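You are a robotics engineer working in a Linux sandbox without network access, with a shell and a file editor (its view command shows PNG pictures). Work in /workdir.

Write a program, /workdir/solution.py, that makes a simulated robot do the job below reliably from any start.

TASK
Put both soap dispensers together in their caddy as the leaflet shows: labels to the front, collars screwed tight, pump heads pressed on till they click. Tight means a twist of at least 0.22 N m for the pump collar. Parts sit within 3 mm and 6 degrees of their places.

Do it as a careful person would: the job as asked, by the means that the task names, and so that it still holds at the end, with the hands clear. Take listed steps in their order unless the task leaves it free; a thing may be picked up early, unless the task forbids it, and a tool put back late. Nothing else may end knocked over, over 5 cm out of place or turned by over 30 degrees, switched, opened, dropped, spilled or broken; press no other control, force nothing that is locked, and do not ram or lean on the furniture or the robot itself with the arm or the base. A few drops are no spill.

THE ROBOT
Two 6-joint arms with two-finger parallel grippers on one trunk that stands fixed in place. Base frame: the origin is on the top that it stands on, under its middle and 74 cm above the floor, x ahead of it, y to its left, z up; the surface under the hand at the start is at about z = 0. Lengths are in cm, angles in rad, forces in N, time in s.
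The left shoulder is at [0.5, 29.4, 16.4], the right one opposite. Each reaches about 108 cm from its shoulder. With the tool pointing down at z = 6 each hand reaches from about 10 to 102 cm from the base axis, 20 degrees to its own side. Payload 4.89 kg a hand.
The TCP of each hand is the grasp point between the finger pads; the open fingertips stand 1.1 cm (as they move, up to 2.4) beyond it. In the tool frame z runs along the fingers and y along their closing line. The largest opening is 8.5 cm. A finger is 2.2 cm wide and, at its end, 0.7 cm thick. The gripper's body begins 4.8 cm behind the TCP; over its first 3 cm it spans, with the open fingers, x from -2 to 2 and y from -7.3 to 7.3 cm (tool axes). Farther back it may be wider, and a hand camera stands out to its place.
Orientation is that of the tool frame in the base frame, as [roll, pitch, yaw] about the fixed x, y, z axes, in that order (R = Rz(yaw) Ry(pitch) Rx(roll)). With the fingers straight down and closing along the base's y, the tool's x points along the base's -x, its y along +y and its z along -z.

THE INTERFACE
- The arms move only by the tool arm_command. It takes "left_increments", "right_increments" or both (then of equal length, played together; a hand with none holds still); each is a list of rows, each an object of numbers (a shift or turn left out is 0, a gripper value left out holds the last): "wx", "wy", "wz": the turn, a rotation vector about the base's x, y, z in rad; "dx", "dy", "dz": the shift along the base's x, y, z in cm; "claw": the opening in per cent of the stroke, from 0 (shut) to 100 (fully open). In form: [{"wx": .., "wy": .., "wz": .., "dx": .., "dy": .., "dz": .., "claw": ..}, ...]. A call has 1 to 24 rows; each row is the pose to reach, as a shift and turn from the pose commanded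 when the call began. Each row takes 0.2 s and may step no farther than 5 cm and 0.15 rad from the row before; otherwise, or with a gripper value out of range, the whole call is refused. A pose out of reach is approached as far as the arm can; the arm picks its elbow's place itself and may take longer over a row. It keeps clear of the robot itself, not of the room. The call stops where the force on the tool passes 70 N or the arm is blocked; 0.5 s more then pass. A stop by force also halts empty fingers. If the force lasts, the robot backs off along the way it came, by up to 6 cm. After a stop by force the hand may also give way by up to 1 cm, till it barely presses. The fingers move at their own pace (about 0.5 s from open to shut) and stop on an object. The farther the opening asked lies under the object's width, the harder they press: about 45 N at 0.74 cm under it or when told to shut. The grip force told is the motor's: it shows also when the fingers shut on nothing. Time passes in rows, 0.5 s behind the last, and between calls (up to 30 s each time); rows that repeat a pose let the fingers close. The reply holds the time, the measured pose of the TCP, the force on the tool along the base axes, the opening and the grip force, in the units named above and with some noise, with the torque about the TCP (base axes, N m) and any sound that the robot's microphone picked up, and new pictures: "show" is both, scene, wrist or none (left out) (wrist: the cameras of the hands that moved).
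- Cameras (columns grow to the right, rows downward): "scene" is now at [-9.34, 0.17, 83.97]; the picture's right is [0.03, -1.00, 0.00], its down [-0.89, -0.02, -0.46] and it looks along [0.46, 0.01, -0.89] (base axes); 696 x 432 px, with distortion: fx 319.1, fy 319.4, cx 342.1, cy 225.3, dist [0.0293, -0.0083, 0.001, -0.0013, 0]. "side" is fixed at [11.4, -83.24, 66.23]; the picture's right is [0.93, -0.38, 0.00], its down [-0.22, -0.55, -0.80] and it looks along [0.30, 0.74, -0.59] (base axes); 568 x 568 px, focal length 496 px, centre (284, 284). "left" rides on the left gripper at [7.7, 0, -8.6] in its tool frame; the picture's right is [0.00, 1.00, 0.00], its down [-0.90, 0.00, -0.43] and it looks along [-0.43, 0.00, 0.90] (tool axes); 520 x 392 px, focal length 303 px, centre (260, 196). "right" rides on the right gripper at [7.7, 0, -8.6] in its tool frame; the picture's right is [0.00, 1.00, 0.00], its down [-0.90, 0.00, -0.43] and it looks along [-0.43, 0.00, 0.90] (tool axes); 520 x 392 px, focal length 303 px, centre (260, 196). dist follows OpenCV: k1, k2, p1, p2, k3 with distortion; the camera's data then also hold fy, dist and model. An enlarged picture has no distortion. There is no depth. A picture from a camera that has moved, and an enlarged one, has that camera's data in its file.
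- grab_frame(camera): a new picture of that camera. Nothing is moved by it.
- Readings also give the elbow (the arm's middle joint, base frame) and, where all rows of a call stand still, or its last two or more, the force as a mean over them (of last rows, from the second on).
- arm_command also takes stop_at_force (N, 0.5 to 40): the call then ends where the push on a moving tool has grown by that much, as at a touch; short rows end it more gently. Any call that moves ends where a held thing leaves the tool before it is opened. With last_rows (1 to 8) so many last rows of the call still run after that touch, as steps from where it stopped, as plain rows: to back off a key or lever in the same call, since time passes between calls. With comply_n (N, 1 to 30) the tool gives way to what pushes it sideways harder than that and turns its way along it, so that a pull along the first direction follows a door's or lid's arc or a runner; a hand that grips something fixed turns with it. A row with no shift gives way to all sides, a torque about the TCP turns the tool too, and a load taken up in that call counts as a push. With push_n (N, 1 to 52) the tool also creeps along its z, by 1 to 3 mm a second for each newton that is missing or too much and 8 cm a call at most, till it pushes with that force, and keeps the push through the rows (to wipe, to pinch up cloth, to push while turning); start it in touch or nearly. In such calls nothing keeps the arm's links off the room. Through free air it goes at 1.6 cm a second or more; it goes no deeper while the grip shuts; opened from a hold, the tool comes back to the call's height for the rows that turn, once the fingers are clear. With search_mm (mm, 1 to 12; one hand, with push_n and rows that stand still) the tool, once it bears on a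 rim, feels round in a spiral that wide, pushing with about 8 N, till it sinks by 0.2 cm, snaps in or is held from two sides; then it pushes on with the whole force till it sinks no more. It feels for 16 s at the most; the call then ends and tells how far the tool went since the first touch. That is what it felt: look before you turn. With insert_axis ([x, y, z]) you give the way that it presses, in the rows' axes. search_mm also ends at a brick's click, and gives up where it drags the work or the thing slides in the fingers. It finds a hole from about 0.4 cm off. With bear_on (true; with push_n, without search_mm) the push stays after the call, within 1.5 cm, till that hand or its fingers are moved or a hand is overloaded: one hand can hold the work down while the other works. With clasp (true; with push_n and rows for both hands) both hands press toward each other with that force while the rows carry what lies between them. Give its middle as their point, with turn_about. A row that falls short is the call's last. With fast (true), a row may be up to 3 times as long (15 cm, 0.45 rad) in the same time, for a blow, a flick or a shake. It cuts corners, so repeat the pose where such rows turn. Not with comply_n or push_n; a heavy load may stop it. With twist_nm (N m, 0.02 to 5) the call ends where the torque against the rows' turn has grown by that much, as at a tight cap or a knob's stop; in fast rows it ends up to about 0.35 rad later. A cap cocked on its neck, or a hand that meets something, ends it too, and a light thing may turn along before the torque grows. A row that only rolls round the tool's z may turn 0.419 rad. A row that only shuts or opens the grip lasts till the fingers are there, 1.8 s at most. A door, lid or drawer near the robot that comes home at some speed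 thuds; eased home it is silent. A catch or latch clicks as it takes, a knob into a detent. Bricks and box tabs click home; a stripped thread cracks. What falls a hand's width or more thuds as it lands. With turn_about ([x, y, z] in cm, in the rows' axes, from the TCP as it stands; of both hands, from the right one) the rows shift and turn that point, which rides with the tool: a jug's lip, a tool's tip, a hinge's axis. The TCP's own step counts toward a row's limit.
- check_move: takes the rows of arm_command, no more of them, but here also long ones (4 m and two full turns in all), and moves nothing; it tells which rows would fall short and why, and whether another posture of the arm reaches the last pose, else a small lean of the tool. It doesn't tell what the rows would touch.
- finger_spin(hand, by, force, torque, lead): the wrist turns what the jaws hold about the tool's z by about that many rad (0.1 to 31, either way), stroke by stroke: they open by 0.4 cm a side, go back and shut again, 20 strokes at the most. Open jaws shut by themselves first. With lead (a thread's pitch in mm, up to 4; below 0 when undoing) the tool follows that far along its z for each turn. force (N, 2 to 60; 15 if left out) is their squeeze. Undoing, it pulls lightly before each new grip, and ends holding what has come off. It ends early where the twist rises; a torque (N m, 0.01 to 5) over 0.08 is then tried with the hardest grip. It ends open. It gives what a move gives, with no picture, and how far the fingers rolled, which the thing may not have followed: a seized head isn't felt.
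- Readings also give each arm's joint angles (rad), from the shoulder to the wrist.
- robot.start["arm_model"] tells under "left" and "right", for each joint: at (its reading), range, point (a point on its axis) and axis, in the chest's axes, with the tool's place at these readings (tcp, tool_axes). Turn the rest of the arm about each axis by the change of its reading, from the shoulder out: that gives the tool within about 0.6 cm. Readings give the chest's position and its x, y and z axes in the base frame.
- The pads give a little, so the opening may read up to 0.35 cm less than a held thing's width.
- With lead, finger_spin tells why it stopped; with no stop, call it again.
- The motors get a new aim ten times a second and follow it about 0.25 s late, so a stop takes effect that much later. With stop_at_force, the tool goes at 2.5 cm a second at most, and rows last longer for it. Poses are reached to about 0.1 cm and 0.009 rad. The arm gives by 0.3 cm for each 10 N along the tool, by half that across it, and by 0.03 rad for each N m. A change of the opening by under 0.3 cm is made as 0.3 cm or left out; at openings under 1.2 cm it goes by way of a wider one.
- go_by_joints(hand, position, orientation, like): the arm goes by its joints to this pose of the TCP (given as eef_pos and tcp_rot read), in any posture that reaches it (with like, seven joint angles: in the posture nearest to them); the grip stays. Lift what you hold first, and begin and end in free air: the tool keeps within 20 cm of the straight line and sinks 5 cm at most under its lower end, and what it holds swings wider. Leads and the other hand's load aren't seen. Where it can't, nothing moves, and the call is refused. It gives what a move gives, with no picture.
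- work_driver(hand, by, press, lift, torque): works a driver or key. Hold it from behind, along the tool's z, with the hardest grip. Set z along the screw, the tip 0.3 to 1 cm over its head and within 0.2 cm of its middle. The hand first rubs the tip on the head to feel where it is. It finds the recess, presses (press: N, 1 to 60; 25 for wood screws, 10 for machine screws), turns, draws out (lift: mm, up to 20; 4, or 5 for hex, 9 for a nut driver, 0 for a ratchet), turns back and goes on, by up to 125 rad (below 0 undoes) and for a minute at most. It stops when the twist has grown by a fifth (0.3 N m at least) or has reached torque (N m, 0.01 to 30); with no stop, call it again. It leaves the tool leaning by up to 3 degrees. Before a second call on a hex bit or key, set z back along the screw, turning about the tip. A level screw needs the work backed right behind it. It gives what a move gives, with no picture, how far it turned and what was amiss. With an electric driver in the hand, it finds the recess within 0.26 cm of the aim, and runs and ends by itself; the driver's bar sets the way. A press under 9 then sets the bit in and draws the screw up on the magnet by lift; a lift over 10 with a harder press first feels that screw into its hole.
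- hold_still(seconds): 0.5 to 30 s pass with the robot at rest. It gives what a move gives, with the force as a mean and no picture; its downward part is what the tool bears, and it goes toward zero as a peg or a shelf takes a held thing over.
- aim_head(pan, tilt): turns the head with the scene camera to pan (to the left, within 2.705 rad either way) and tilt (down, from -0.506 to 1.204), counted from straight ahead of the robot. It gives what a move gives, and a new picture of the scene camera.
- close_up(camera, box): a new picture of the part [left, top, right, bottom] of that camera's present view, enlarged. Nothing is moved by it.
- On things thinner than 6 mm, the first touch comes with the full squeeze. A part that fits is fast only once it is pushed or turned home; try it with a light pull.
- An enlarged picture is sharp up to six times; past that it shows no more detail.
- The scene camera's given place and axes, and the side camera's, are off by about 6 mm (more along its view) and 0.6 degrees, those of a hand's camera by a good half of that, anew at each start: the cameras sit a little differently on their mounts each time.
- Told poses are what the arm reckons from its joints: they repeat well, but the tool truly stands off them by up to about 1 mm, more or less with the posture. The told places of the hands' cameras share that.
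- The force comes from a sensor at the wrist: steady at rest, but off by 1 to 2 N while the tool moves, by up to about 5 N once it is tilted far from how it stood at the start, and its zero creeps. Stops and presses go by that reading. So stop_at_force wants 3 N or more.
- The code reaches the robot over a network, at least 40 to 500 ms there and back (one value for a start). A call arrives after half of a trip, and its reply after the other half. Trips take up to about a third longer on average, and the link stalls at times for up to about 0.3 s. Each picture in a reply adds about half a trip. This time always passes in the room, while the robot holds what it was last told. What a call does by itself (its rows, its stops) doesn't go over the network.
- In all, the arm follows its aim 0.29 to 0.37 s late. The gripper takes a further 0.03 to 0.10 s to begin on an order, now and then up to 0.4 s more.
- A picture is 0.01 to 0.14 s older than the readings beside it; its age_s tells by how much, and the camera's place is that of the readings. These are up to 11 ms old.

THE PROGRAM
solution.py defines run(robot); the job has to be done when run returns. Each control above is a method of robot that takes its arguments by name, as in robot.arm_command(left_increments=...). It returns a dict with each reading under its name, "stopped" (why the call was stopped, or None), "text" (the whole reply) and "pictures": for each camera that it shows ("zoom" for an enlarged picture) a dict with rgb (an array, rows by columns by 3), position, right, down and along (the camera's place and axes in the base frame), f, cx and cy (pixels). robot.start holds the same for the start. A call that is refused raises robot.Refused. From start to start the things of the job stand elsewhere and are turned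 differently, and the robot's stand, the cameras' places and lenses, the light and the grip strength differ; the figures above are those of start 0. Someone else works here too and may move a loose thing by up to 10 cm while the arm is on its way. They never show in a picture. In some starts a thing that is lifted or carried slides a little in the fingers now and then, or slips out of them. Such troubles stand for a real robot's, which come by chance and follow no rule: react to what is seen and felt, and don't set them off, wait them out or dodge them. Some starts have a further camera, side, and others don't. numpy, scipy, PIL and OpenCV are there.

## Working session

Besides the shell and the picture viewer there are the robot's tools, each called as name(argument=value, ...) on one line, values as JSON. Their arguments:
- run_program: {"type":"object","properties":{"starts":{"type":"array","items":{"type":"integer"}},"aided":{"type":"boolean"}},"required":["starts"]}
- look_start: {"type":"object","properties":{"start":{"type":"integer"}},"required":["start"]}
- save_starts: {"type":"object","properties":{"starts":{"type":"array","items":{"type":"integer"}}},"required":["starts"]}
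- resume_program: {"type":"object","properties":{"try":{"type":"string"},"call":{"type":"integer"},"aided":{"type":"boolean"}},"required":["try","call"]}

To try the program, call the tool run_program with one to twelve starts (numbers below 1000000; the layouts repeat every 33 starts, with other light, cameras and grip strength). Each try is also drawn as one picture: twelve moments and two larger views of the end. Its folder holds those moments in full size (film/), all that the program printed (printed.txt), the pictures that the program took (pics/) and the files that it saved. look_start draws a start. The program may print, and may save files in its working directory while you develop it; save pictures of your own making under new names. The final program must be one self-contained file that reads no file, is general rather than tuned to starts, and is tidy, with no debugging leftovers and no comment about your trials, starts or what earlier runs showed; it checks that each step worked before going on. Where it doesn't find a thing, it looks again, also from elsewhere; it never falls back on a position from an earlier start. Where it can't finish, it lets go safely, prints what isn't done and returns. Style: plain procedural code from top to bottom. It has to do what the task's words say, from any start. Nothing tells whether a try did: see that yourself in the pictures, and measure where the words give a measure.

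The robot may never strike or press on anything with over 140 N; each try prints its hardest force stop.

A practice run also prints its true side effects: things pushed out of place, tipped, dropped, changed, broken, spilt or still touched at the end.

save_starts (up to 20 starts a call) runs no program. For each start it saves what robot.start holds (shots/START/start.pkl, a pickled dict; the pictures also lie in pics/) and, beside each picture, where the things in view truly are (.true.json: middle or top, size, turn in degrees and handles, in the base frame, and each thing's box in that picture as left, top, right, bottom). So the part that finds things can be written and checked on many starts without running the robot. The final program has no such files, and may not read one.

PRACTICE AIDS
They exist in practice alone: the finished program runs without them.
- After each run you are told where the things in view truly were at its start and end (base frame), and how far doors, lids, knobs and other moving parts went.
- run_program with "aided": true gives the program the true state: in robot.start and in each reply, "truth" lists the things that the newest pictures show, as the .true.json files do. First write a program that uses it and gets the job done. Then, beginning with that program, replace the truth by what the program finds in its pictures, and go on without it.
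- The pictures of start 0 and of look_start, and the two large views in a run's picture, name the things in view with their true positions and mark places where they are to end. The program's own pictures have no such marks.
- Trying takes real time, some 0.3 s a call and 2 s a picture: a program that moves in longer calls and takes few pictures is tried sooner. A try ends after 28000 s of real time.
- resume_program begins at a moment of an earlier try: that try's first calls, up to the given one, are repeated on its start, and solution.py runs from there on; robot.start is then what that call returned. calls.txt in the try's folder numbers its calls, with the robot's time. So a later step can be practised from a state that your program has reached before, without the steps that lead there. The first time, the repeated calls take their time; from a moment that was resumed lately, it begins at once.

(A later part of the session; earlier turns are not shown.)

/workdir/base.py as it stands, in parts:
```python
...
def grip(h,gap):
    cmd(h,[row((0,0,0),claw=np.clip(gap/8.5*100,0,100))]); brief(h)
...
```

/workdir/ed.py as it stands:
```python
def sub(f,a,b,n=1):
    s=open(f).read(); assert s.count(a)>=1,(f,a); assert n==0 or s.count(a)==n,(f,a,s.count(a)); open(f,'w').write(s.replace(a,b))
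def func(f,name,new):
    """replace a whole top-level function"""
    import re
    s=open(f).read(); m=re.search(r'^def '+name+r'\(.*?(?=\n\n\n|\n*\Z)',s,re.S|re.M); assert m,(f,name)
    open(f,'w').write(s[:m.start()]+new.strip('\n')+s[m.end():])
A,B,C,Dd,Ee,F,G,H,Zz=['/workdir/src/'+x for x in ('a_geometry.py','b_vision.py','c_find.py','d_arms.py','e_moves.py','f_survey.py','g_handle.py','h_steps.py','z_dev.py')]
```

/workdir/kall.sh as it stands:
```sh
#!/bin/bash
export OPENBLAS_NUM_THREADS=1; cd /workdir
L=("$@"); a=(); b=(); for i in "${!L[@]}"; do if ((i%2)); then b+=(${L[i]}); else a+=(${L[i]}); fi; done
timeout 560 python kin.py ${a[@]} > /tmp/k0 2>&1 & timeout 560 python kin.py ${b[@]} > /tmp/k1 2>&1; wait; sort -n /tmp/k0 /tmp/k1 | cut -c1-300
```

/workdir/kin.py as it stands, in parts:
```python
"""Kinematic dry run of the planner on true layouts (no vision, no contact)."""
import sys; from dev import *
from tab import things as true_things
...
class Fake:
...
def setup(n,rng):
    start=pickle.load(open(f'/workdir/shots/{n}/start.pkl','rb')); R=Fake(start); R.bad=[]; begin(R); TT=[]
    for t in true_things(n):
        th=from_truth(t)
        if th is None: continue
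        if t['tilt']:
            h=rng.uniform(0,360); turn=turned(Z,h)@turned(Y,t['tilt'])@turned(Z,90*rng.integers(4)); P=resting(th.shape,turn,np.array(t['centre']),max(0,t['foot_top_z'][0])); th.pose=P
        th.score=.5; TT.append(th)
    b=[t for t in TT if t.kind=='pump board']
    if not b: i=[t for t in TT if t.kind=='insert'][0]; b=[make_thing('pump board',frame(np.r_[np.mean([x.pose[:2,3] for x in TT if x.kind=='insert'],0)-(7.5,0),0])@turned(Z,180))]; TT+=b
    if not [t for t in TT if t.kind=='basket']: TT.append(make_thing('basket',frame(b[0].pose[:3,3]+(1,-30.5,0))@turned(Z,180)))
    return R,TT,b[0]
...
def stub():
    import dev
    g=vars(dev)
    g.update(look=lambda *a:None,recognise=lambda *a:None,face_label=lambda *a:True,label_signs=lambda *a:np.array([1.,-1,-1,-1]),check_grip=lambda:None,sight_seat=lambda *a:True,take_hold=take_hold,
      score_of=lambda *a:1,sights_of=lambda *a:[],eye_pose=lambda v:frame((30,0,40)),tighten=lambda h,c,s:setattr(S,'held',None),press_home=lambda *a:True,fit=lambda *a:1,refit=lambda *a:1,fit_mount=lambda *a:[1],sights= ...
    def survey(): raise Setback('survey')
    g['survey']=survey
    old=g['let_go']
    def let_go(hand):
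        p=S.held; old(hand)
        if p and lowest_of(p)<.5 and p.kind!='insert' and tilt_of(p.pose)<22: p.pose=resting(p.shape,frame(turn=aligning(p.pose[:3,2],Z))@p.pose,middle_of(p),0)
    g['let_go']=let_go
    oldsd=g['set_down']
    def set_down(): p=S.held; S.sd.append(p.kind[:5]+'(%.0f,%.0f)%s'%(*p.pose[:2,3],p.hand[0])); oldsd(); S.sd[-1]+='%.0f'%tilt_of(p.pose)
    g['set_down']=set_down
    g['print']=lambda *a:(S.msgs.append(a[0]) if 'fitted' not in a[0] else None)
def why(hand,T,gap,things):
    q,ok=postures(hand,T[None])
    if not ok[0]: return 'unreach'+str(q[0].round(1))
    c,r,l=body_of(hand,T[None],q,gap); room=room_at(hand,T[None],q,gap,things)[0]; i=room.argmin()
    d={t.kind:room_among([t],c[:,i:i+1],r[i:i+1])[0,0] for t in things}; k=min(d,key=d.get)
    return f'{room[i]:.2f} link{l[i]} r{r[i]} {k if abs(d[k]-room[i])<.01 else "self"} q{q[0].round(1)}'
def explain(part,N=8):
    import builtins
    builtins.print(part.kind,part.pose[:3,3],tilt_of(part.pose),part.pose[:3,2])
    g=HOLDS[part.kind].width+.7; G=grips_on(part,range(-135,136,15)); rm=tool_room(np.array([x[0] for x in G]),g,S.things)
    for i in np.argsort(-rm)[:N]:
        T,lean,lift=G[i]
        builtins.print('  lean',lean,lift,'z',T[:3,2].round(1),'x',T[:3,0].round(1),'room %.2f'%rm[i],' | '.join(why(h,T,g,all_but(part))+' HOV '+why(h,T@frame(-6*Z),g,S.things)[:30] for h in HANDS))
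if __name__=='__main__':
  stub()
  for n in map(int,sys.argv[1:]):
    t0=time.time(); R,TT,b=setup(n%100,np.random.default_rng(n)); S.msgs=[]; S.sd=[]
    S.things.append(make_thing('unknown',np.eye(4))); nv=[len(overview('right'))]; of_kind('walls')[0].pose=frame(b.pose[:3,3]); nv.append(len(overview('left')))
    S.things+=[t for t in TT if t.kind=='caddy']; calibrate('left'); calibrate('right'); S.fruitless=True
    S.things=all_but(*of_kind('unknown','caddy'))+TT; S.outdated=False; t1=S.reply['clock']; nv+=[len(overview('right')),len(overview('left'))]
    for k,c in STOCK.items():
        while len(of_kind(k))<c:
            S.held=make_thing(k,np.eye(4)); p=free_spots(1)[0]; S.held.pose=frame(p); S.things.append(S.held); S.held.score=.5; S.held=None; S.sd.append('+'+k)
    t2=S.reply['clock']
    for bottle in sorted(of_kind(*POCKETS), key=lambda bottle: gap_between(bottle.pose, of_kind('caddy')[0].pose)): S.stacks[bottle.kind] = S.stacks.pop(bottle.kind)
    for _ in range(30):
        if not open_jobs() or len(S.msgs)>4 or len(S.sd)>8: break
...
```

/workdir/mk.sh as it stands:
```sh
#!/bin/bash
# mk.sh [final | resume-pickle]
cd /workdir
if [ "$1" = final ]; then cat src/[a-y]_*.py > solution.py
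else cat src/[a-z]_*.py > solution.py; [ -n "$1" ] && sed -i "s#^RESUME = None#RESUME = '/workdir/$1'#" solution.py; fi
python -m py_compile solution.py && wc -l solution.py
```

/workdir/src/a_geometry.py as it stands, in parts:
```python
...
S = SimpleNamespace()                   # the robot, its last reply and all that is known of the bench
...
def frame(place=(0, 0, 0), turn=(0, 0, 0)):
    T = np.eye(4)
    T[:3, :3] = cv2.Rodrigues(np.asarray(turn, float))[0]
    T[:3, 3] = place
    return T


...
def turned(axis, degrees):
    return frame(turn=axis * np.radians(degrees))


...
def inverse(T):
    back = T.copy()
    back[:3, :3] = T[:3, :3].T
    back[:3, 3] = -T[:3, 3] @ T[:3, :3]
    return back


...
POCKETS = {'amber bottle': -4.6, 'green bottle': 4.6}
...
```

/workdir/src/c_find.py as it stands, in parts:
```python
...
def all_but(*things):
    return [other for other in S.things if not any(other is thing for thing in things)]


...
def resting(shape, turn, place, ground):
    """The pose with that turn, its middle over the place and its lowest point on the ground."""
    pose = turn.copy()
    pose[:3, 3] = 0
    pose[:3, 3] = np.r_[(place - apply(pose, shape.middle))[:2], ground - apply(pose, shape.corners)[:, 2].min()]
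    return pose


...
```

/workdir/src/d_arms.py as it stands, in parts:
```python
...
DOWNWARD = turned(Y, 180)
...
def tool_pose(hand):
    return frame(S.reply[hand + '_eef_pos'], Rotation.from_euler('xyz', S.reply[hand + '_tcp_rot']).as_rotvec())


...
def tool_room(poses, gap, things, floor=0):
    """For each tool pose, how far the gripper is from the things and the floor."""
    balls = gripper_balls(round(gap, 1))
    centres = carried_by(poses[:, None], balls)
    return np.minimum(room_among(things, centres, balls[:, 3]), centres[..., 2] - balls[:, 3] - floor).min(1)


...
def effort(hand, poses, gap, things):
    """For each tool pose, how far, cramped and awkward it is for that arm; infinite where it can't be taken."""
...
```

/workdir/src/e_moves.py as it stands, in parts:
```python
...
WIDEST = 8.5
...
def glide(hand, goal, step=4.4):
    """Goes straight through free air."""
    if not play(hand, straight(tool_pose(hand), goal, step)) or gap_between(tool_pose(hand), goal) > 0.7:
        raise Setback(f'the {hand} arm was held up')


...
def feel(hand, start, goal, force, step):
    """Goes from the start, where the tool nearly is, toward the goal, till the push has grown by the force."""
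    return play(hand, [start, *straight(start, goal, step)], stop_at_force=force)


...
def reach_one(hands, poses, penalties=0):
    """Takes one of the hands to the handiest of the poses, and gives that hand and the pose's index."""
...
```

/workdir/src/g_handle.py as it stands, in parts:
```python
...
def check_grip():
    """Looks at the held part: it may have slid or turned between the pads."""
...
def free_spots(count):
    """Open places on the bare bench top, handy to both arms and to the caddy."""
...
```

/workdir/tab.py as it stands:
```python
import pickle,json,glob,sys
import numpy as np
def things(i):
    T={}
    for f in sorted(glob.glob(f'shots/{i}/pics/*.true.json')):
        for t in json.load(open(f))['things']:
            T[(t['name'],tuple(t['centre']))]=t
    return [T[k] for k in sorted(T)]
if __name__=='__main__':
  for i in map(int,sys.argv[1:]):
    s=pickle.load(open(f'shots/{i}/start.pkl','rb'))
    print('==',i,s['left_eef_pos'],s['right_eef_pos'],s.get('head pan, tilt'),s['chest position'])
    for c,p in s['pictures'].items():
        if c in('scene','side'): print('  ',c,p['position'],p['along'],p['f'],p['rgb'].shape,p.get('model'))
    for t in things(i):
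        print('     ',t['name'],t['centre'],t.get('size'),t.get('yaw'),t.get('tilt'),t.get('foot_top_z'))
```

```bash
cd /workdir && cat > /tmp/e1.py <<'EOF'
import sys; sys.path.insert(0,'/workdir')
from ed import *
func(G,'set_down','''
def set_down():
    """Puts the held part on a free place, as near to upright as the hand can turn it.
    A bottle that wouldn't stand is laid flat, so that it can be taken from the side of its neck."""
    part, hand = S.held, S.held.hand
    check_grip()
    axis, others = part.grip[:3, 2], all_but(part)
    upright = np.degrees(np.arctan2(axis[0], -axis[2]))
    tilts = {max(0, abs(upright) - lean) for lean in (90, 75, 60, 45)}
    if part.kind in (*POCKETS, 'insert'):
        tilts = {90 if tilt > 10 or part.kind == 'insert' else tilt for tilt in tilts}
    places = list(itertools.product(enumerate(free_spots(14)), range(0, 360, 30)))
    goals, costs = [], []
    for tilt in tilts:
        turns = [turned(Z, heading) @ turned(Y, upright - np.copysign(tilt, upright)) @ DOWNWARD for _, heading in places]
        poses = np.array([resting(part.shape, turn @ part.grip, spot, 0) for turn, ((_, spot), _) in zip(turns, places)]) @ inverse(part.grip)
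        short = max(0, 0.2 - tool_room(poses[:1], part.gap, [])[0])
        poses = frame((short + 0.3) * Z) @ poses
        cost = tilt / 5 + 20 * short + np.array([rank / 4 for (rank, _), _ in places])
        cost += (effort(hand, poses, WIDEST, others) + effort(hand, poses @ frame(-6 * Z), WIDEST, others)) / 2
        if tilt == 90:
            regrips = poses @ turned(Y, np.copysign(40, upright) - upright) @ frame(-4 * Z)
            cost += np.min([effort(hand, regrips @ turned(Z, spin), WIDEST, others) for spin in (0, 180)], axis=0).clip(0, 30)
        goals, costs = [*goals, *poses], [*costs, *cost]
    _, index = reach_one([hand], frame(3 * Z) @ goals, penalties=np.array(costs))
    feel(hand, frame(3 * Z) @ goals[index], frame(-0.4 * Z) @ goals[index], 4, 0.25)
    let_go(hand)
    glide(hand, tool_pose(hand) @ frame(-6 * Z), 2.5)
''')
sub('/workdir/kin.py',"import sys; from dev import *","import sys,warnings; warnings.simplefilter('ignore'); from dev import *")
EOF
python /tmp/e1.py; ./kall.sh 5 8 28 109 224 116 126 128 132 209 216 226 228 232 305 308 309 324
```

```text
5 views [3, 3, 5, 7] 2 t 55 385 cpu 15 ok ['amber(28,59)l90', 'amber(42,5)l0'] [] []
8 views [3, 3, 5, 7] 2 t 56 416 cpu 18 ok ['amber(18,23)r90', 'amber(16,-4)r0'] [] []
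28 views [3, 3, 4, 4] 2 t 57 396 cpu 15 ok ['green(47,30)l90', 'green(32,10)l0'] [] []
109 views [3, 3, 5, 6] 2 t 55 397 cpu 16 ok ['amber(28,43)r90', 'amber(18,1)r0'] [] []
116 views [3, 3, 5, 7] 2 t 55 374 cpu 14 ok ['amber(26,49)l0'] [] []
126 views [3, 3, 5, 7] 2 t 56 362 cpu 13 ok ['green(42,52)l0'] [] []
128 views [3, 3, 4, 4] 2 t 57 392 cpu 18 ok ['green(53,30)l0', 'seal(24,29)l0'] [] []
132 views [3, 3, 5, 7] 2 t 56 362 cpu 14 ok ['green(17,54)l0'] [] []
209 views [3, 3, 5, 6] 2 t 55 377 cpu 32 ok ['amber(24,36)r0'] [] []
216 views [3, 3, 5, 7] 2 t 55 372 cpu 15 ok ['amber(26,54)l0'] [] []
224 views [3, 3, 5, 5] 2 t 55 410 cpu 16 ok ['green(27,42)r90', 'green(21,-7)l0'] [] []
226 views [3, 3, 5, 7] 2 t 56 358 cpu 15 ok ['green(47,55)l0'] [] []
228 views [3, 3, 4, 4] 2 t 57 393 cpu 22 ok ['green(53,30)l0', 'seal(24,29)l0'] [] []
232 views [3, 3, 5, 7] 2 t 56 409 cpu 21 ok ['green(25,60)l90', 'green(45,14)l0', 'seal(45,52)l30'] [] []
305 views [3, 3, 5, 7] 2 t 55 398 cpu 20 ok ['amber(27,56)l90', 'amber(46,42)l0'] [] []
308 views [3, 3, 5, 7] 2 t 56 369 cpu 19 ok ['amber(17,31)l0'] [] []
309 views [3, 3, 5, 6] 2 t 55 367 cpu 18 ok ['amber(22,36)r0'] [] []
324 views [3, 3, 5, 5] 2 t 55 376 cpu 14 ok ['green(21,35)r0'] [] []
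```

```bash
cd /workdir && ./mk.sh
```

```text
1714 solution.py
```

run_program(starts=[10,12,7,3], aided=true)

```text
start 10: the program ran to its end; ended at 233 s after 100 calls; force stops 0; side effects: none; picture: runs/020_start10/film.png
truly, at the start (base frame, cm): soap caddy middle [28.5, -4.4, 1.8], turned -79.0 degrees; hand soap bottle middle [15.4, 17.7, 5.7], turned -144.0 degrees; neck seal middle [29.1, 22.4, 1.4], turned -69.0 degrees; pump insert middle [38.5, -25.5, 8.1], turned -90.0 degrees; stem sleeve middle [39.5, -15.0, 0.6], turned 7.0 degrees; dish soap bottle middle [32.2, 14.3, 6.7], turned -120.0 degrees; neck seal middle [26.0, 37.9, 0.4], turned -98.0 degrees; pump insert middle [38.5, -34.5, 8.1], turned -90.0 degrees; stem sleeve middle [15.8, -13.2, 0.6], turned 83.0 degrees; pump collar middle [22.3, -20.5, 2.0], turned -100.0 degrees; pump head middle [29.7, -25.5, 2.1], turned -90.0 degrees; pump collar middle [23.0, -38.0, 2.0], turned -90.0 degrees; pump head middle [29.7, -34.5, 2.1], turned -90.0 degrees; leaflet middle [53.7, -7.4, 13.3], turned -92.0 degrees; pump board middle [31.0, -30.0, 5.7], turned -90.0 degrees; napkin middle [32.3, -58.3, 2.7], its own corners [[36.1, -58.1, 0.6], [40.0, -64.4, 2.5], [23.7, -71.2, 0.7], [24.4, -46.4, 4.4]], 36% lying open
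truly, at the end (base frame, cm): soap caddy middle [28.5, -4.4, 1.8], turned -79.0 degrees; hand soap bottle middle [27.6, 0.0, 6.5], turned -79.0 degrees; neck seal middle [29.1, 22.4, 1.4], turned -69.0 degrees; pump insert middle [38.5, -25.5, 8.1], turned -90.0 degrees; stem sleeve middle [39.5, -15.0, 0.6], turned 7.0 degrees; dish soap bottle middle [29.3, -9.0, 6.5], turned -79.0 degrees; neck seal middle [25.8, 38.2, 0.4], turned -96.0 degrees; pump insert middle [38.5, -34.5, 8.1], turned -90.0 degrees; stem sleeve middle [15.8, -13.2, 0.6], turned 83.0 degrees; pump collar middle [22.3, -20.5, 2.0], turned -100.0 degrees; pump head middle [29.7, -25.5, 2.1], turned -90.0 degrees; pump collar middle [23.0, -38.0, 2.0], turned -90.0 degrees; pump head middle [29.7, -34.5, 2.1], turned -90.0 degrees; bottle board middle [30.0, 19.0, 0.7], turned -90.0 degrees; leaflet middle [53.7, -7.4, 13.3], turned -92.0 degrees
222 s: the seal slipped out of the fingers
230 s: the right arm was held up on its way
231 s: the right arm was held up on its way
232 s: the right arm was held up on its way

start 12: the program ran to its end; ended at 774 s after 334 calls; force stops 0; side effects: none; picture: runs/020_start12/film.png
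truly, at the start (base frame, cm): soap caddy middle [33.9, 7.2, 1.8], turned -92.0 degrees; hand soap bottle middle [41.1, 39.2, 6.7], turned 3.0 degrees; neck seal middle [10.8, 25.2, 0.4], turned 116.0 degrees; pump insert middle [43.5, -10.5, 8.1], turned -90.0 degrees; stem sleeve middle [15.9, -6.5, 0.6], turned 48.0 degrees; dish soap bottle middle [19.3, 21.8, 5.7], turned -94.0 degrees; neck seal middle [39.8, 26.4, 1.4], turned -141.0 degrees; pump insert middle [43.5, -19.5, 8.1], turned -90.0 degrees; stem sleeve middle [26.0, 6.8, 0.6], turned 18.0 degrees; pump collar middle [28.0, -7.0, 2.0], turned -90.0 degrees; pump head middle [34.6, -10.5, 2.1], turned -90.0 degrees; pump collar middle [28.0, -23.0, 2.0], turned -90.0 degrees; pump head middle [34.6, -19.5, 2.1], turned -90.0 degrees; leaflet middle [59.8, 10.1, 13.3], turned -90.0 degrees; bottle board middle [35.0, 34.0, 0.7], turned -90.0 degrees; pump board middle [36.0, -15.0, 5.7], turned -90.0 degrees
truly, at the end (base frame, cm): soap caddy middle [33.7, 7.2, 1.8], turned -95.0 degrees; hand soap bottle middle [34.1, 11.8, 6.5], turned -97.0 degrees; neck seal middle [34.2, 11.8, 11.9], turned 84.0 degrees; pump insert middle [33.3, 2.6, 9.0], turned -85.0 degrees; stem sleeve middle [34.1, 11.7, 13.4], turned 46.0 degrees; dish soap bottle middle [33.3, 2.6, 6.5], turned -96.0 degrees; neck seal middle [33.3, 2.6, 11.9], turned -174.0 degrees; pump insert middle [34.1, 11.7, 9.0], turned -54.0 degrees; stem sleeve middle [33.3, 2.6, 13.4], turned 13.0 degrees; pump collar middle [34.1, 11.8, 11.8], turned 125.0 degrees; pump head middle [31.9, 2.7, 15.7], turned -95.0 degrees; pump collar middle [33.3, 2.6, 11.8], turned -73.0 degrees; pump head middle [32.8, 11.8, 15.7], turned -92.0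 degrees; napkin middle [37.2, -43.3, 2.7], its own corners [[41.1, -43.1, 0.6], [45.0, -49.4, 2.5], [28.7, -56.2, 0.7], [29.4, -31.4, 4.4]], 36% lying open; linen basket middle [37.0, -45.5, 3.3], turned -90.0 degrees
673 s: the right arm was held up
726 s: the right arm was held up
747 s: the right arm was held up

start 7: the program ran to its end; ended at 871 s after 339 calls; force stops 0; side effects: none; picture: runs/020_start7/film.png
truly, at the start (base frame, cm): soap caddy middle [36.3, 10.5, 1.8], turned -74.0 degrees; hand soap bottle middle [22.8, 16.1, 5.7], turned 125.0 degrees; neck seal middle [39.9, 36.3, 1.4], turned -15.0 degrees; pump insert middle [43.5, -10.5, 8.1], turned -90.0 degrees; stem sleeve middle [22.1, -7.1, 0.6], turned -106.0 degrees; dish soap bottle middle [42.9, 46.1, 5.7], turned 137.0 degrees; neck seal middle [20.2, 25.8, 0.4], turned 103.0 degrees; pump insert middle [43.5, -19.5, 8.1], turned -90.0 degrees; stem sleeve middle [23.0, 5.9, 0.6], turned -84.0 degrees; pump collar middle [28.0, -7.0, 2.0], turned -90.0 degrees; pump head middle [35.0, -11.6, 2.1], turned 98.0 degrees; pump collar middle [28.0, -23.0, 2.0], turned -90.0 degrees; pump head middle [34.6, -19.5, 2.1], turned -90.0 degrees; leaflet middle [58.1, 10.6, 13.3], turned -89.0 degrees; pump board middle [36.0, -15.0, 5.7], turned -90.0 degrees; napkin middle [37.2, -43.3, 2.7], its own corners [[41.1, -43.1, 0.6], [45.0, -49.4, 2.5], [28.7, -56.2, 0.7], [29.4, -31.4, 4.4]], 36% lying open
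truly, at the end (base frame, cm): soap caddy middle [36.3, 10.5, 1.8], turned -74.0 degrees; hand soap bottle middle [35.0, 14.8, 6.5], turned -74.0 degrees; neck seal middle [35.0, 14.8, 11.9], turned -62.0 degrees; pump insert middle [37.6, 6.1, 9.0], turned -79.0 degrees; stem sleeve middle [35.0, 14.8, 13.4], turned -118.0 degrees; dish soap bottle middle [37.6, 6.1, 6.5], turned -76.0 degrees; neck seal middle [37.5, 6.1, 11.9], turned 73.0 degrees; pump insert middle [35.0, 14.8, 9.0], turned -65.0 degrees; stem sleeve middle [37.6, 6.1, 13.4], turned -105.0 degrees; pump collar middle [35.0, 14.8, 11.8], turned 111.0 degrees; pump head middle [36.3, 5.7, 15.6], turned -74.0 degrees; pump collar middle [37.6, 6.1, 11.8], turned 148.0 degrees; pump head middle [33.7, 14.4, 15.7], turned -73.0 degrees; napkin middle [37.2, -43.3, 2.7], its own corners [[41.1, -43.1, 0.6], [45.0, -49.4, 2.5], [28.7, -56.2, 0.7], [29.4, -31.4, 4.4]], 36% lying open; linen basket middle [37.0, -45.5, 3.3], turned -90.0 degrees; bottle board middle [35.3, 32.6, 0.7], turned -92.0 degrees
799 s: the right arm was held up

start 3: the program ran to its end; ended at 434 s after 229 calls; force stops 0; side effects: none; picture: runs/020_start3/film.png
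truly, at the start (base frame, cm): soap caddy middle [35.5, 14.4, 1.8], turned -102.0 degrees; hand soap bottle middle [19.9, 40.8, 5.7], turned -94.0 degrees; neck seal middle [23.3, 22.6, 0.4], turned 36.0 degrees; pump insert middle [42.5, -5.6, 8.1], turned -91.0 degrees; stem sleeve middle [24.2, 17.1, 0.6], turned -30.0 degrees; dish soap bottle middle [33.0, 32.6, 6.7], turned 76.0 degrees; neck seal middle [22.8, 7.6, 0.4], turned 170.0 degrees; pump insert middle [42.2, -14.6, 8.1], turned -91.0 degrees; stem sleeve middle [26.3, -25.5, 0.6], turned 177.0 degrees; pump collar middle [27.0, -1.7, 2.0], turned -91.0 degrees; pump head middle [33.6, -5.4, 2.1], turned -91.0 degrees; pump collar middle [26.7, -17.7, 2.0], turned -91.0 degrees; pump head middle [33.4, -14.4, 2.1], turned -91.0 degrees; leaflet middle [58.0, 13.6, 13.3], turned -91.0 degrees; pump board middle [34.8, -9.9, 5.7], turned -91.0 degrees; napkin middle [37.2, -38.3, 2.7], its own corners [[41.1, -38.1, 0.6], [45.0, -44.4, 2.5], [28.7, -51.2, 0.7], [29.4, -26.4, 4.4]], 36% lying open
truly, at the end (base frame, cm): soap caddy middle [35.5, 14.4, 1.8], turned -102.0 degrees; hand soap bottle middle [36.5, 18.8, 6.5], turned -102.0 degrees; neck seal middle [36.5, 18.8, 11.9], turned 38.0 degrees; pump insert middle [34.5, 10.1, 9.0], turned -75.0 degrees; stem sleeve middle [24.2, 17.1, 0.6], turned -30.0 degrees; dish soap bottle middle [34.5, 10.0, 6.5], turned -102.0 degrees; neck seal middle [34.5, 10.1, 11.9], turned 162.0 degrees; pump insert middle [33.7, 7.4, 10.7], turned -55.0 degrees; stem sleeve middle [26.3, -25.5, 0.6], turned 177.0 degrees; pump collar middle [27.0, -1.7, 2.0], turned -91.0 degrees; pump head middle [33.6, -5.4, 2.1], turned -91.0 degrees; pump collar middle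 [26.7, -17.7, 2.0], turned -91.0 degrees; pump head middle [33.4, -14.4, 2.1], turned -91.0 degrees; pump board middle [34.8, -9.9, 5.7], turned -91.0 degrees; leaflet middle [58.0, 13.6, 13.3], turned -91.0 degrees; bottle board middle [33.1, 38.9, 0.7], turned -104.0 degrees
266 s: the insert does not sit as it should
267 s: the insert is not where it was seen
373 s: the insert does not go onto its seat
434 s: the insert does not sit as it should
```

```bash
cd /workdir; tail -22 runs/020_start10/log.txt | cut -c1-260; echo; awk '/call 1[01][0-9] cpu/{f=1} f' runs/020_start3/log.txt | cut -c1-230 | head -90
```

```text
99 231s R travel<overview<survey<next_part n10  p[36.26 20.57 22.89] tilt8 yaw21 gap8.53 g0 F[-0.5  0.   0.3]  right hand out of reach, approached as far as the arm can: row 1 (row 1: the arm would meet the other arm; short by 3.8 cm and 0.052 rad)
     pump board 0.59 at[ 30.99 -29.93  -0.  ] tilt0.0 yaw180
     caddy 0.53 at[28.42 -4.44 -0.  ] tilt0.0 yaw-169 err[-0.08 -0.04 -0.  ] truetilt0 dyaw0
     bottle board 0.69 at[30.02 19.06 -0.  ] tilt0.0 yaw180 err[ 0.02  0.06 -0.2 ] truetilt0 dyaw-0
     leaflet 0.47 at[53.72 -7.37  0.  ] tilt0.0 yaw178
     basket 0.30 at[ 32.03 -60.    -0.  ] tilt0.0 yaw179
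     green bottle 0.50 at[29.37 -9.03  0.8 ] tilt0.0 yaw-169 err[ 0.07 -0.03 -0.05] truetilt0 dyaw0
     amber bottle 0.49 at[27.55 -0.06  0.8 ] tilt0.0 yaw-169 err[-0.05 -0.06 -0.05] truetilt0 dyaw0
    cpu 35 corr {'left': array([-0.25,  0.1 , -0.26, -0.16, -0.02, -0.1 ]), 'right': array([-0.19,  0.23, -0.06, -0.03, -0.01, -0.24])}
## 231 s: the right arm was held up on its way
100 232s R travel<overview<survey<next_part n10  p[36.25 20.57 22.89] tilt8 yaw21 gap8.53 g0 F[-0.1 -0.2  0.4]  right hand out of reach, approached as far as the arm can: row 1 (row 1: the arm would meet the other arm; short by 3.8 cm and 0.052 rad)
     pump board 0.59 at[ 30.99 -29.93  -0.  ] tilt0.0 yaw180
     caddy 0.53 at[28.42 -4.44 -0.  ] tilt0.0 yaw-169 err[-0.08 -0.04 -0.  ] truetilt0 dyaw0
     bottle board 0.69 at[30.02 19.06 -0.  ] tilt0.0 yaw180 err[ 0.02  0.06 -0.2 ] truetilt0 dyaw-0
     leaflet 0.47 at[53.72 -7.37  0.  ] tilt0.0 yaw178
     basket 0.30 at[ 32.03 -60.    -0.  ] tilt0.0 yaw179
     green bottle 0.50 at[29.37 -9.03  0.8 ] tilt0.0 yaw-169 err[ 0.07 -0.03 -0.05] truetilt0 dyaw0
     amber bottle 0.49 at[27.55 -0.06  0.8 ] tilt0.0 yaw-169 err[-0.05 -0.06 -0.05] truetilt0 dyaw0
    cpu 36 corr {'left': array([-0.25,  0.1 , -0.26, -0.16, -0.02, -0.1 ]), 'right': array([-0.19,  0.23, -0.06, -0.03, -0.01, -0.24])}
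## 232 s: the right arm was held up on its way
GIVEN UP
cpu 36

===== install [('seal', 'amber bottle')] call 103 cpu 38 real 311
    plan 276 left cost0.4 gap4.2 directTrue p[23.32 22.59  2.8 ] z[ 0. -0. -1.] y[-0.5   0.86 -0.  ]
104 212s R park<travel<grasp<fetch n18  p[ 40.   -46.05  41.98] tilt0 yaw-0 gap8.50 g0 F[ 0.   0.5 -0.5]  
105 216s L travel<grasp<fetch<install n14  p[23.27 22.6   8.78] tilt0 yaw30 gap4.17 g0 F[-0.2  0.3  0.5]  
106 L close_up look<grasp<fetch<install
    recognise seal 0.64 at[23.43 22.65  0.  ] tilt0.0 yaw-0 err[0.13 0.05 0.  ] truetilt0 dyaw54
    plan 276 left cost-1.2 gap4.2 directTrue p[23.43 22.65  2.8 ] z[-0.  0. -1.] y[-0.5   0.87  0.  ]
107 218s L grasp<fetch<install n1  p[23.49 22.64  8.78] tilt0 yaw30 gap4.17 g0 F[-0.4  0.2  0.1]  
108 221s L feel<grasp<fetch<install n14 {'stop_at_force': 8} p[23.45 22.64  2.89] tilt0 yaw30 gap4.17 g0 F[0.1 0.2 0.3]  
109 222s L set_gap<take_hold<grasp<fetch n1  p[23.46 22.64  2.9 ] tilt0 yaw30 gap2.73 g17 F[-0.4  0.8 -0.1]  
110 223s L glide<rise<lift<fetch n1  p[23.4  22.64  3.84] tilt0 yaw30 gap2.73 g17 F[-0.2  0.7  0.2]  
111 224s L glide<lift<fetch<install n2  p[23.42 22.65  7.9 ] tilt0 yaw30 gap2.73 g17 F[ 0.2  0.6 -0.2]  
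112 227s L travel<reach_one<put_on<install n9  p[35.62 20.38 21.97] tilt0 yaw33 gap2.73 g17 F[-1.2  0.7 -0.4]  
113 L close_up look<check_grip<put_on<install
    grip [-0.    0.08  2.85] axis [-0.  0. -1.] seal 0.31 at[35.59 20.46 19.12] tilt0.2 yaw3 err[0.09 0.16 0.02] truetilt0 dyaw55
114 L close_up look<sight_seat<put_on<install
115 L close_up look<sight_seat<put_on<install
    seat True [0.35, 0.44] caddy 0.62 at[35.59 14.46  0.  ] tilt0.0 yaw168 err[0.09 0.06 0.  ] truetilt0 dyaw-0 amber bottle 0.43 at[36.65 18.87  0.8 ] tilt0.0 yaw168 err[ 0.15  0.07 -0.05] truetilt0 dyaw-0
116 229s L glide<put_on<install n2  p[36.62 18.81 17.59] tilt0 yaw33 gap2.73 g17 F[-0.8  0.1 -0.1]  
117 230s L glide<put_on<install n1  p[36.72 18.82 15.72] tilt0 yaw33 gap2.73 g17 F[-0.3  0.7  1.5]  
118 232s L feel<put_on<install n11 {'stop_at_force': 5} p[36.7  18.85 14.44] tilt0 yaw33 gap2.73 g16 F[-1.9  0.7  5.3]  
119 234s L set_gap<let_go<install n1  p[36.69 18.85 14.45] tilt0 yaw33 gap3.92 g0 F[-0.4  0.2  0.2]  
120 235s L glide<rise<install n3  p[36.69 18.78 20.26] tilt0 yaw33 gap3.92 g0 F[-1.   1.6 -0.8]  
121 L close_up look<is_home<install
    home True [ 0.03 -0.03  0.01] seal 0.65 at[36.68 18.84 11.51] tilt0.0 yaw168 err[0.18 0.04 0.01] truetilt0 dyaw-140
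## 235 s: the seal is fitted (amber bottle)
===== install [('insert', 'green bottle')] call 121 cpu 40 real 353
    plan 90 left cost-0.9 gap2.2 directTrue p[42.52 -5.61 14.41] z[-0. -0. -1.] y[-0.23  0.97 -0.  ]
122 238s L travel<grasp<fetch<install n9  p[42.48 -5.67 20.4 ] tilt0 yaw13 gap2.13 g0 F[-0.3  0.9  0.1]  
123 L close_up look<grasp<fetch<install
    recognise insert 0.31 at[42.66 -5.49  1.4 ] tilt0.0 yaw-179 err[ 0.16  0.11 -0.  ] truetilt0 dyaw2
    plan 90 left cost-1.4 gap2.2 directTrue p[42.66 -5.49 14.41] z[-0.  0. -1.] y[-0.28  0.96  0.  ]
124 240s L grasp<fetch<install n1  p[42.73 -5.48 20.44] tilt0 yaw16 gap2.13 g0 F[-0.9  0.7  0.1]  
125 243s L feel<grasp<fetch<install n14 {'stop_at_force': 8} p[42.63 -5.47 14.4 ] tilt0 yaw16 gap2.13 g0 F[-1.1  0.2  0.1]  
126 244s L set_gap<take_hold<grasp<fetch n1  p[42.63 -5.46 14.39] tilt0 yaw16 gap0.77 g43 F[-1.   0.1  0. ]  
127 246s L glide<rise<lift<fetch n6  p[42.58 -5.43 27.37] tilt0 yaw16 gap0.77 g43 F[-0.1  0.7  0. ]  
128 247s L glide<lift<fetch<install n2  p[42.58 -5.42 31.38] tilt0 yaw16 gap0.77 g43 F[-1.1  0.7  0. ]  
129 249s L travel<reach_one<put_on<install n6  p[35.3   8.16 32.34] tilt0 yaw18 gap0.77 g43 F[ 0.1 -0.1 -0.4]  
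130 L close_up look<check_grip<put_on<install
    grip [-0.01  0.05 12.99] axis [-0. -0. -1.] insert 0.16 at[35.33  8.18 19.35] tilt0.0 yaw-177 err[ 0.23  0.07 -0.05] truetilt0 dyaw2
131 L close_up look<sight_seat<put_on<install
132 L close_up look<sight_seat<put_on<install
    seat True [0.4, 0.62] caddy 0.62 at[35.53 14.35  0.  ] tilt0.0 yaw168 err[ 0.03 -0.05  0.  ] truetilt0 dyaw-0 seal 0.65 at[34.65 10.07 11.5 ] tilt0.0 yaw168 err[0.05 0.07 0.  ] truetilt0 dyaw102
133 251s L glide<put_on<install n2  p[34.58 10.07 27.93] tilt0 yaw18 gap0.77 g43 F[-0.7  0.2  0.7]  
134 252s L glide<put_on<install n1  p[34.6  10.06 26.07] tilt0 yaw18 gap0.77 g43 F[-1.   0.6 -0.2]  
135 257s L feel<put_on<install n20 {'stop_at_force': 5} p[34.64 10.08 20.42] tilt0 yaw18 gap0.77 g42 F[-0.1  0.8  1. ]  
136 261s L feel<put_on<install n18 {'stop_at_force': 5} p[34.63 10.04 15.27] tilt0 yaw18 gap0.77 g43 F[-1.1  1.1  5.2]  
137 263s L set_gap<let_go<install n1  p[34.64 10.04 15.27] tilt0 yaw18 gap1.99 g0 F[-0.2  0.7  0.1]  
138 264s L glide<rise<install n3  p[34.59 10.05 21.03] tilt0 yaw18 gap1.99 g0 F[-0.4  0.7  0.1]  
139 L close_up look<is_home<install
140 266s L travel<reach_one<is_home<install n3  p[27.28  6.96 21.99] tilt0 yaw23 gap8.47 g0 F[0.3 0.1 0.8]  
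141 L close_up look<is_home<install
    home False [-0.85 -0.22  0.74] insert 0.31 at[33.8   9.85  3.04] tilt0.6 yaw168 err[-0.58 -0.22  0.74] truetilt0 dyaw-13
## 266 s: the insert does not sit as it should
    plan 92 left cost-1.3 gap2.2 directTrue p[33.85  9.71 16.05] z[-0.    0.01 -1.  ] y[-0.54  0.84  0.01]
142 267s L travel<grasp<fetch<install n3  p[33.87  9.72 22.05] tilt1 yaw33 gap2.13 g0 F[-0.9  0.6  0. ]  
143 L close_up look<grasp<fetch<install
    recognise insert 0.10 at[39.88  7.45  2.39] tilt93.2 yaw-16 err[-1.11 -1.4  -6.98] truetilt0 dyaw163
## 267 s: the insert is not where it was seen
144 271s L park<travel<overview<survey n12  p[39.98 45.9  42.02] tilt0 yaw-0 gap8.50 g0 F[ 0.1  0.3 -0.1]  
145 274s R travel<overview<survey<next_part n11  p[32.89 -9.85 35.22] tilt22 yaw-2 gap8.50 g0 F[-0.8  0.6 -2.1]  
146 R grab_frame look<overview<survey<next_part
147 276s R travel<overview<survey<next_part n6  p[ 42.26 -24.99  34.98] tilt26 yaw-1 gap8.50 g0 F[-1.5  1.1 -2.4]  
148 R grab_frame look<overview<survey<next_part
149 278s R travel<overview<survey<next_part n6  p[ 42.96 -41.85  35.14] tilt22 yaw-1 gap8.50 g0 F[-1.2  1.  -1.6]  
150 R grab_frame look<overview<survey<next_part
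151 280s R park<travel<overview<survey n5  p[ 40.08 -45.93  42.  ] tilt0 yaw-0 gap8.50 g0 F[-0.3  0.2 -1.1]  
152 282s L travel<overview<survey<next_part n8  p[45.74 28.72 35.15] tilt43 yaw16 gap8.50 g0 F[-1.9  1.2  0.7]  
153 L grab_frame look<overview<survey<next_part
154 284s L travel<overview<survey<next_part n6  p[30.48 20.54 35.12] tilt32 yaw8 gap8.50 g0 F[-1.   0.8  0.5]  
155 L grab_frame look<overview<survey<next_part
156 286s L travel<overview<survey<next_part n5  p[38.46  6.32 35.05] tilt24 yaw-0 gap8.50 g0 F[-1.3  0.4 -0.3]  
157 L grab_frame look<overview<survey<next_part
158 289s L travel<overview<survey<next_part n12  p[42.89 48.52 35.09] tilt22 yaw-0 gap8.50 g0 F[-0.9 -0.2  0.3]  
159 L grab_frame look<overview<survey<next_part
     pump board 0.52 at[34.88 -9.93 -0.  ] tilt0.0 yaw179
     caddy 0.62 at[35.57 14.42  0.  ] tilt0.0 yaw168 err[0.07 0.02 0.  ] truetilt0 dyaw-0
     bottle board 0.65 at[33.17 38.95 -0.  ] tilt0.0 yaw166 err[ 0.07  0.05 -0.2 ] truetilt0 dyaw0
     leaflet 0.44 at[58.11 13.57  0.  ] tilt0.0 yaw179
     basket 0.32 at[ 37.02 -40.08   0.  ] tilt0.0 yaw180 err[ 0.02  0.42 -0.05] truetilt0 dyaw-0
     green bottle 0.43 at[34.62 10.02  0.8 ] tilt0.0 yaw168 err[ 0.12  0.02 -0.05] truetilt0 dyaw-0
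     amber bottle 0.43 at[36.63 18.83  0.8 ] tilt0.0 yaw168 err[ 0.13  0.03 -0.05] truetilt0 dyaw-0
     seal 0.65 at[34.69 10.14 11.5 ] tilt0.0 yaw168 err[0.19 0.14 0.  ] truetilt0 dyaw101
     seal 0.65 at[36.66 18.8  11.5 ] tilt0.0 yaw168 err[0.16 0.   0.  ] truetilt0 dyaw-140
     insert 0.39 at[ 42.36 -14.63   1.4 ] tilt0.0 yaw178 err[ 0.16 -0.03  0.  ] truetilt0 dyaw-1
     head 0.42 at[ 34.77 -14.42   1.  ] tilt0.0 yaw178 err[0.05 0.02 0.  ] truetilt0 dyaw-1
     head 0.38 at[35.   -5.41  1.  ] tilt0.0 yaw179 err[0.08 0.03 0.  ] truetilt0 dyaw-0
     collar 0.55 at[ 26.65 -17.7    1.  ] tilt0.0 yaw3 err[-0.05 -0.    0.  ] truetilt0 dyaw-176
     collar 0.48 at[27.06 -1.72  1.  ] tilt0.0 yaw0 err[ 0.06 -0.02  0.  ] truetilt0 dyaw-179
     sleeve 0.34 at[24.3  17.17 -0.  ] tilt0.0 yaw-1 err[ 0.1   0.07 -0.  ] truetilt0 dyaw119
```

View /workdir/runs/020_start12/film.png

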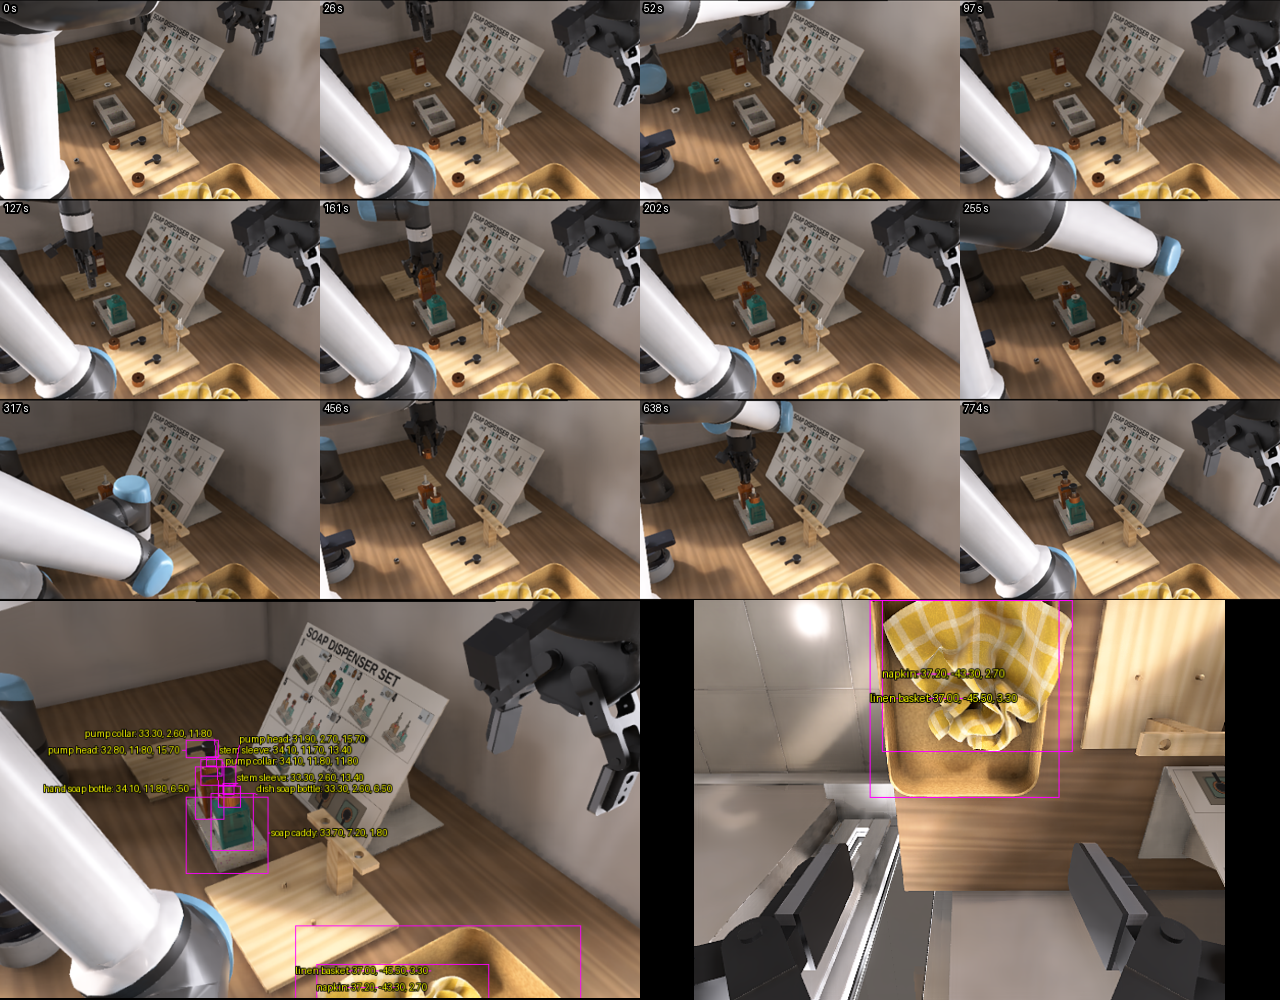

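```bash
cd /workdir && awk '/install \[\(.collar/{f=1} f' runs/020_start12/log.txt | grep -v 'close_up\|plan ' | cut -c1-330 | head -42
```

```text
===== install [('collar', 'green bottle')] call 164 cpu 37 real 514
165 312s R travel<grasp<fetch<install n13  p[ 27.98 -23.03   9.67] tilt0 yaw31 gap4.91 g0 F[ 0.1 -0.5 -0.3]  
    recognise collar 0.59 at[ 27.99 -23.05   1.  ] tilt0.0 yaw8 err[-0.01 -0.05 -0.  ] truetilt0 dyaw-172
167 314s R grasp<fetch<install n1  p[ 28.07 -23.08   9.66] tilt0 yaw23 gap4.91 g0 F[ 0.  -0.4 -0.5]  
168 317s R feel<grasp<fetch<install n13 {'stop_at_force': 8} p[ 27.99 -23.     3.61] tilt0 yaw23 gap4.91 g0 F[ 0.1 -0.3  0. ]  
169 318s R set_gap<take_hold<grasp<fetch n1  p[ 27.99 -23.01   3.6 ] tilt0 yaw23 gap3.48 g30 F[ 0.1 -0.3 -0.1]  
170 320s R glide<rise<lift<fetch n1  p[ 27.99 -23.01   4.55] tilt0 yaw23 gap3.48 g30 F[ 0.1 -0.2 -1. ]  
171 321s R glide<lift<fetch<install n2  p[ 27.95 -23.     8.59] tilt0 yaw23 gap3.48 g30 F[ 0.  -0.3 -1.3]  
172 324s R travel<reach_one<put_on<install n11  p[35.29  1.34 25.29] tilt1 yaw58 gap3.48 g30 F[ 0.4 -0.4 -0.6]  
    grip [-0.03 -0.07  2.42] axis [-0.02 -0.01 -1.  ] collar 0.57 at[35.39  1.32 22.87] tilt1.2 yaw42 err[ 0.1   0.03 -0.03] truetilt0 dyaw-173
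    seat True [0.43, 0.3] caddy 0.61 at[33.86  7.09 -0.  ] tilt0.0 yaw178 err[-0.04 -0.11 -0.  ] truetilt0 dyaw-0 insert 0.26 at[33.59  2.41  2.3 ] tilt0.0 yaw178 err[-0.01  0.01 -0.  ] truetilt0 dyaw-14
176 326s R glide<put_on<install n2  p[33.48  2.37 20.86] tilt1 yaw58 gap3.48 g30 F[ 0.3 -0.3 -0.6]  
177 328s R glide<put_on<install n1  p[33.46  2.4  18.83] tilt1 yaw58 gap3.48 g30 F[-0.1 -0.2 -0.2]  
178 332s R feel<put_on<install n20 {'stop_at_force': 5} p[33.45  2.38 15.98] tilt2 yaw58 gap3.48 g30 F[ 0.  -0.4 -0.6]  
179 336s R feel<put_on<install n14 {'stop_at_force': 5} p[33.48  2.42 14.23] tilt1 yaw58 gap3.48 g30 F[ 0.2 -0.2 -2. ] STOP stopped in row 14 (right hand): touch 
180 337s R set_gap<tighten<install n1  p[33.49  2.46 14.28] tilt1 yaw58 gap4.72 g0 F[ 0.3 -0.1 -0.3]  
181 338s R glide<tighten<install n1  p[33.6   2.37 14.48] tilt0 yaw58 gap4.72 g0 F[ 0.  -0.2 -0.7]  
182 404s R tighten<install n0 {'by': 25, 'force': 20, 'torque': 0.3, 'lead': 3} p[33.68  2.56 13.54] tilt0 yaw-112 gap5.21 g0 F[ 0.5 -0.1 -0.3]  fingers rolled: 18.675 | strokes: 7
183 406s R set_gap<tighten<install n1  p[33.68  2.56 13.54] tilt0 yaw-112 gap4.67 g0 F[ 0.4  0.  -0.1]  
184 410s R glide<tighten<install n20  p[33.59  2.44 13.58] tilt0 yaw42 gap4.72 g0 F[ 0.3  0.  -0.3]  
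185 412s R glide<tighten<install n2  p[33.56  2.43 13.66] tilt0 yaw58 gap4.67 g0 F[ 0.5  0.1 -0.7]  
186 414s R set_gap<tighten<install n1  p[33.59  2.43 13.69] tilt0 yaw58 gap3.56 g43 F[ 0.3 -0.3 -0.5]  
187 418s R tighten<install n20 {'twist_nm': 0.27} p[33.58  2.44 13.67] tilt0 yaw44 gap3.56 g43 F[ 0.2 -0.3 -0.1]  
188 431s R tighten<install n0 {'by': 25, 'force': 20, 'torque': 0.3, 'lead': 3} p[33.56  2.48 13.68] tilt0 yaw25 gap5.32 g0 F[ 0.1  0.2 -0.3] STOP the twist at the wrist rose to the torque asked for fingers rolled: 0.244 | strokes: 2
189 432s R set_gap<tighten<install n1  p[33.56  2.48 13.68] tilt0 yaw25 gap4.72 g0 F[ 0.1  0.1 -0.4]  
190 434s R glide<tighten<install n5  p[33.61  2.46 13.65] tilt0 yaw58 gap4.72 g0 F[ 0.3 -0.2 -0.4]  
191 436s R set_gap<tighten<install n1  p[33.61  2.44 13.68] tilt0 yaw58 gap3.56 g44 F[ 0.  -0.9  2.2]  
192 438s R tighten<install n20 {'twist_nm': 0.27} p[33.61  2.44 13.68] tilt0 yaw54 gap3.56 g44 F[0.4 0.2 0. ] STOP stopped in row 9 (right hand): the torque grew by the amount asked 
193 440s R set_gap<let_go<install n1  p[33.61  2.44 13.67] tilt0 yaw54 gap4.72 g0 F[ 0.3  0.2 -0.4]  
194 441s R glide<rise<install n3  p[33.58  2.42 19.77] tilt0 yaw54 gap4.72 g0 F[ 0.1 -0.3 -1. ]  
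    home True [ 0.11  0.06 -0.  ] collar 0.52 at[33.7   2.47 10.8 ] tilt0.0 yaw-180 err[ 0.   -0.13 -0.  ] truetilt0 dyaw-18
## 441 s: the collar is fitted (green bottle)
===== install [('collar', 'amber bottle')] call 195 cpu 39 real 806
196 444s R travel<grasp<fetch<install n8  p[28.08 -7.05  9.49] tilt0 yaw31 gap5.05 g0 F[-0.2 -0.3 -0.3]  
    recognise collar 0.57 at[28.   -7.06  1.  ] tilt0.0 yaw0 err[-0.   -0.06 -0.  ] truetilt0 dyaw-180
198 446s R grasp<fetch<install n1  p[27.97 -6.97  9.63] tilt0 yaw30 gap5.05 g0 F[ 0.5 -0.3 -0.5]  
199 450s R feel<grasp<fetch<install n14 {'stop_at_force': 8} p[28.03 -7.1   3.69] tilt0 yaw30 gap5.05 g0 F[ 0.  -0.5  0. ]  
200 451s R set_gap<take_hold<grasp<fetch n1  p[28.03 -7.11  3.69] tilt0 yaw30 gap3.56 g34 F[ 0.1 -0.3  0.1]  
201 452s R glide<rise<lift<fetch n1  p[28.04 -7.13  4.64] tilt0 yaw30 gap3.56 g34 F[ 0.3 -0.4 -0.6]  
202 453s R glide<lift<fetch<install n2  p[28.04 -7.13  8.68] tilt0 yaw30 gap3.56 g34 F[ 0.2 -0.3 -0.8]  
203 456s R travel<reach_one<put_on<install n9  p[35.64 10.29 25.35] tilt0 yaw43 gap3.56 g35 F[-0.1 -0.6 -0.2]  
    grip [-0.06 -0.07  2.73] axis [ 0.   -0.01 -1.  ] collar 0.51 at[35.75 10.26 22.62] tilt0.0 yaw13 err[ 0.15 -0.04 -0.08] truetilt1 dyaw-180
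```

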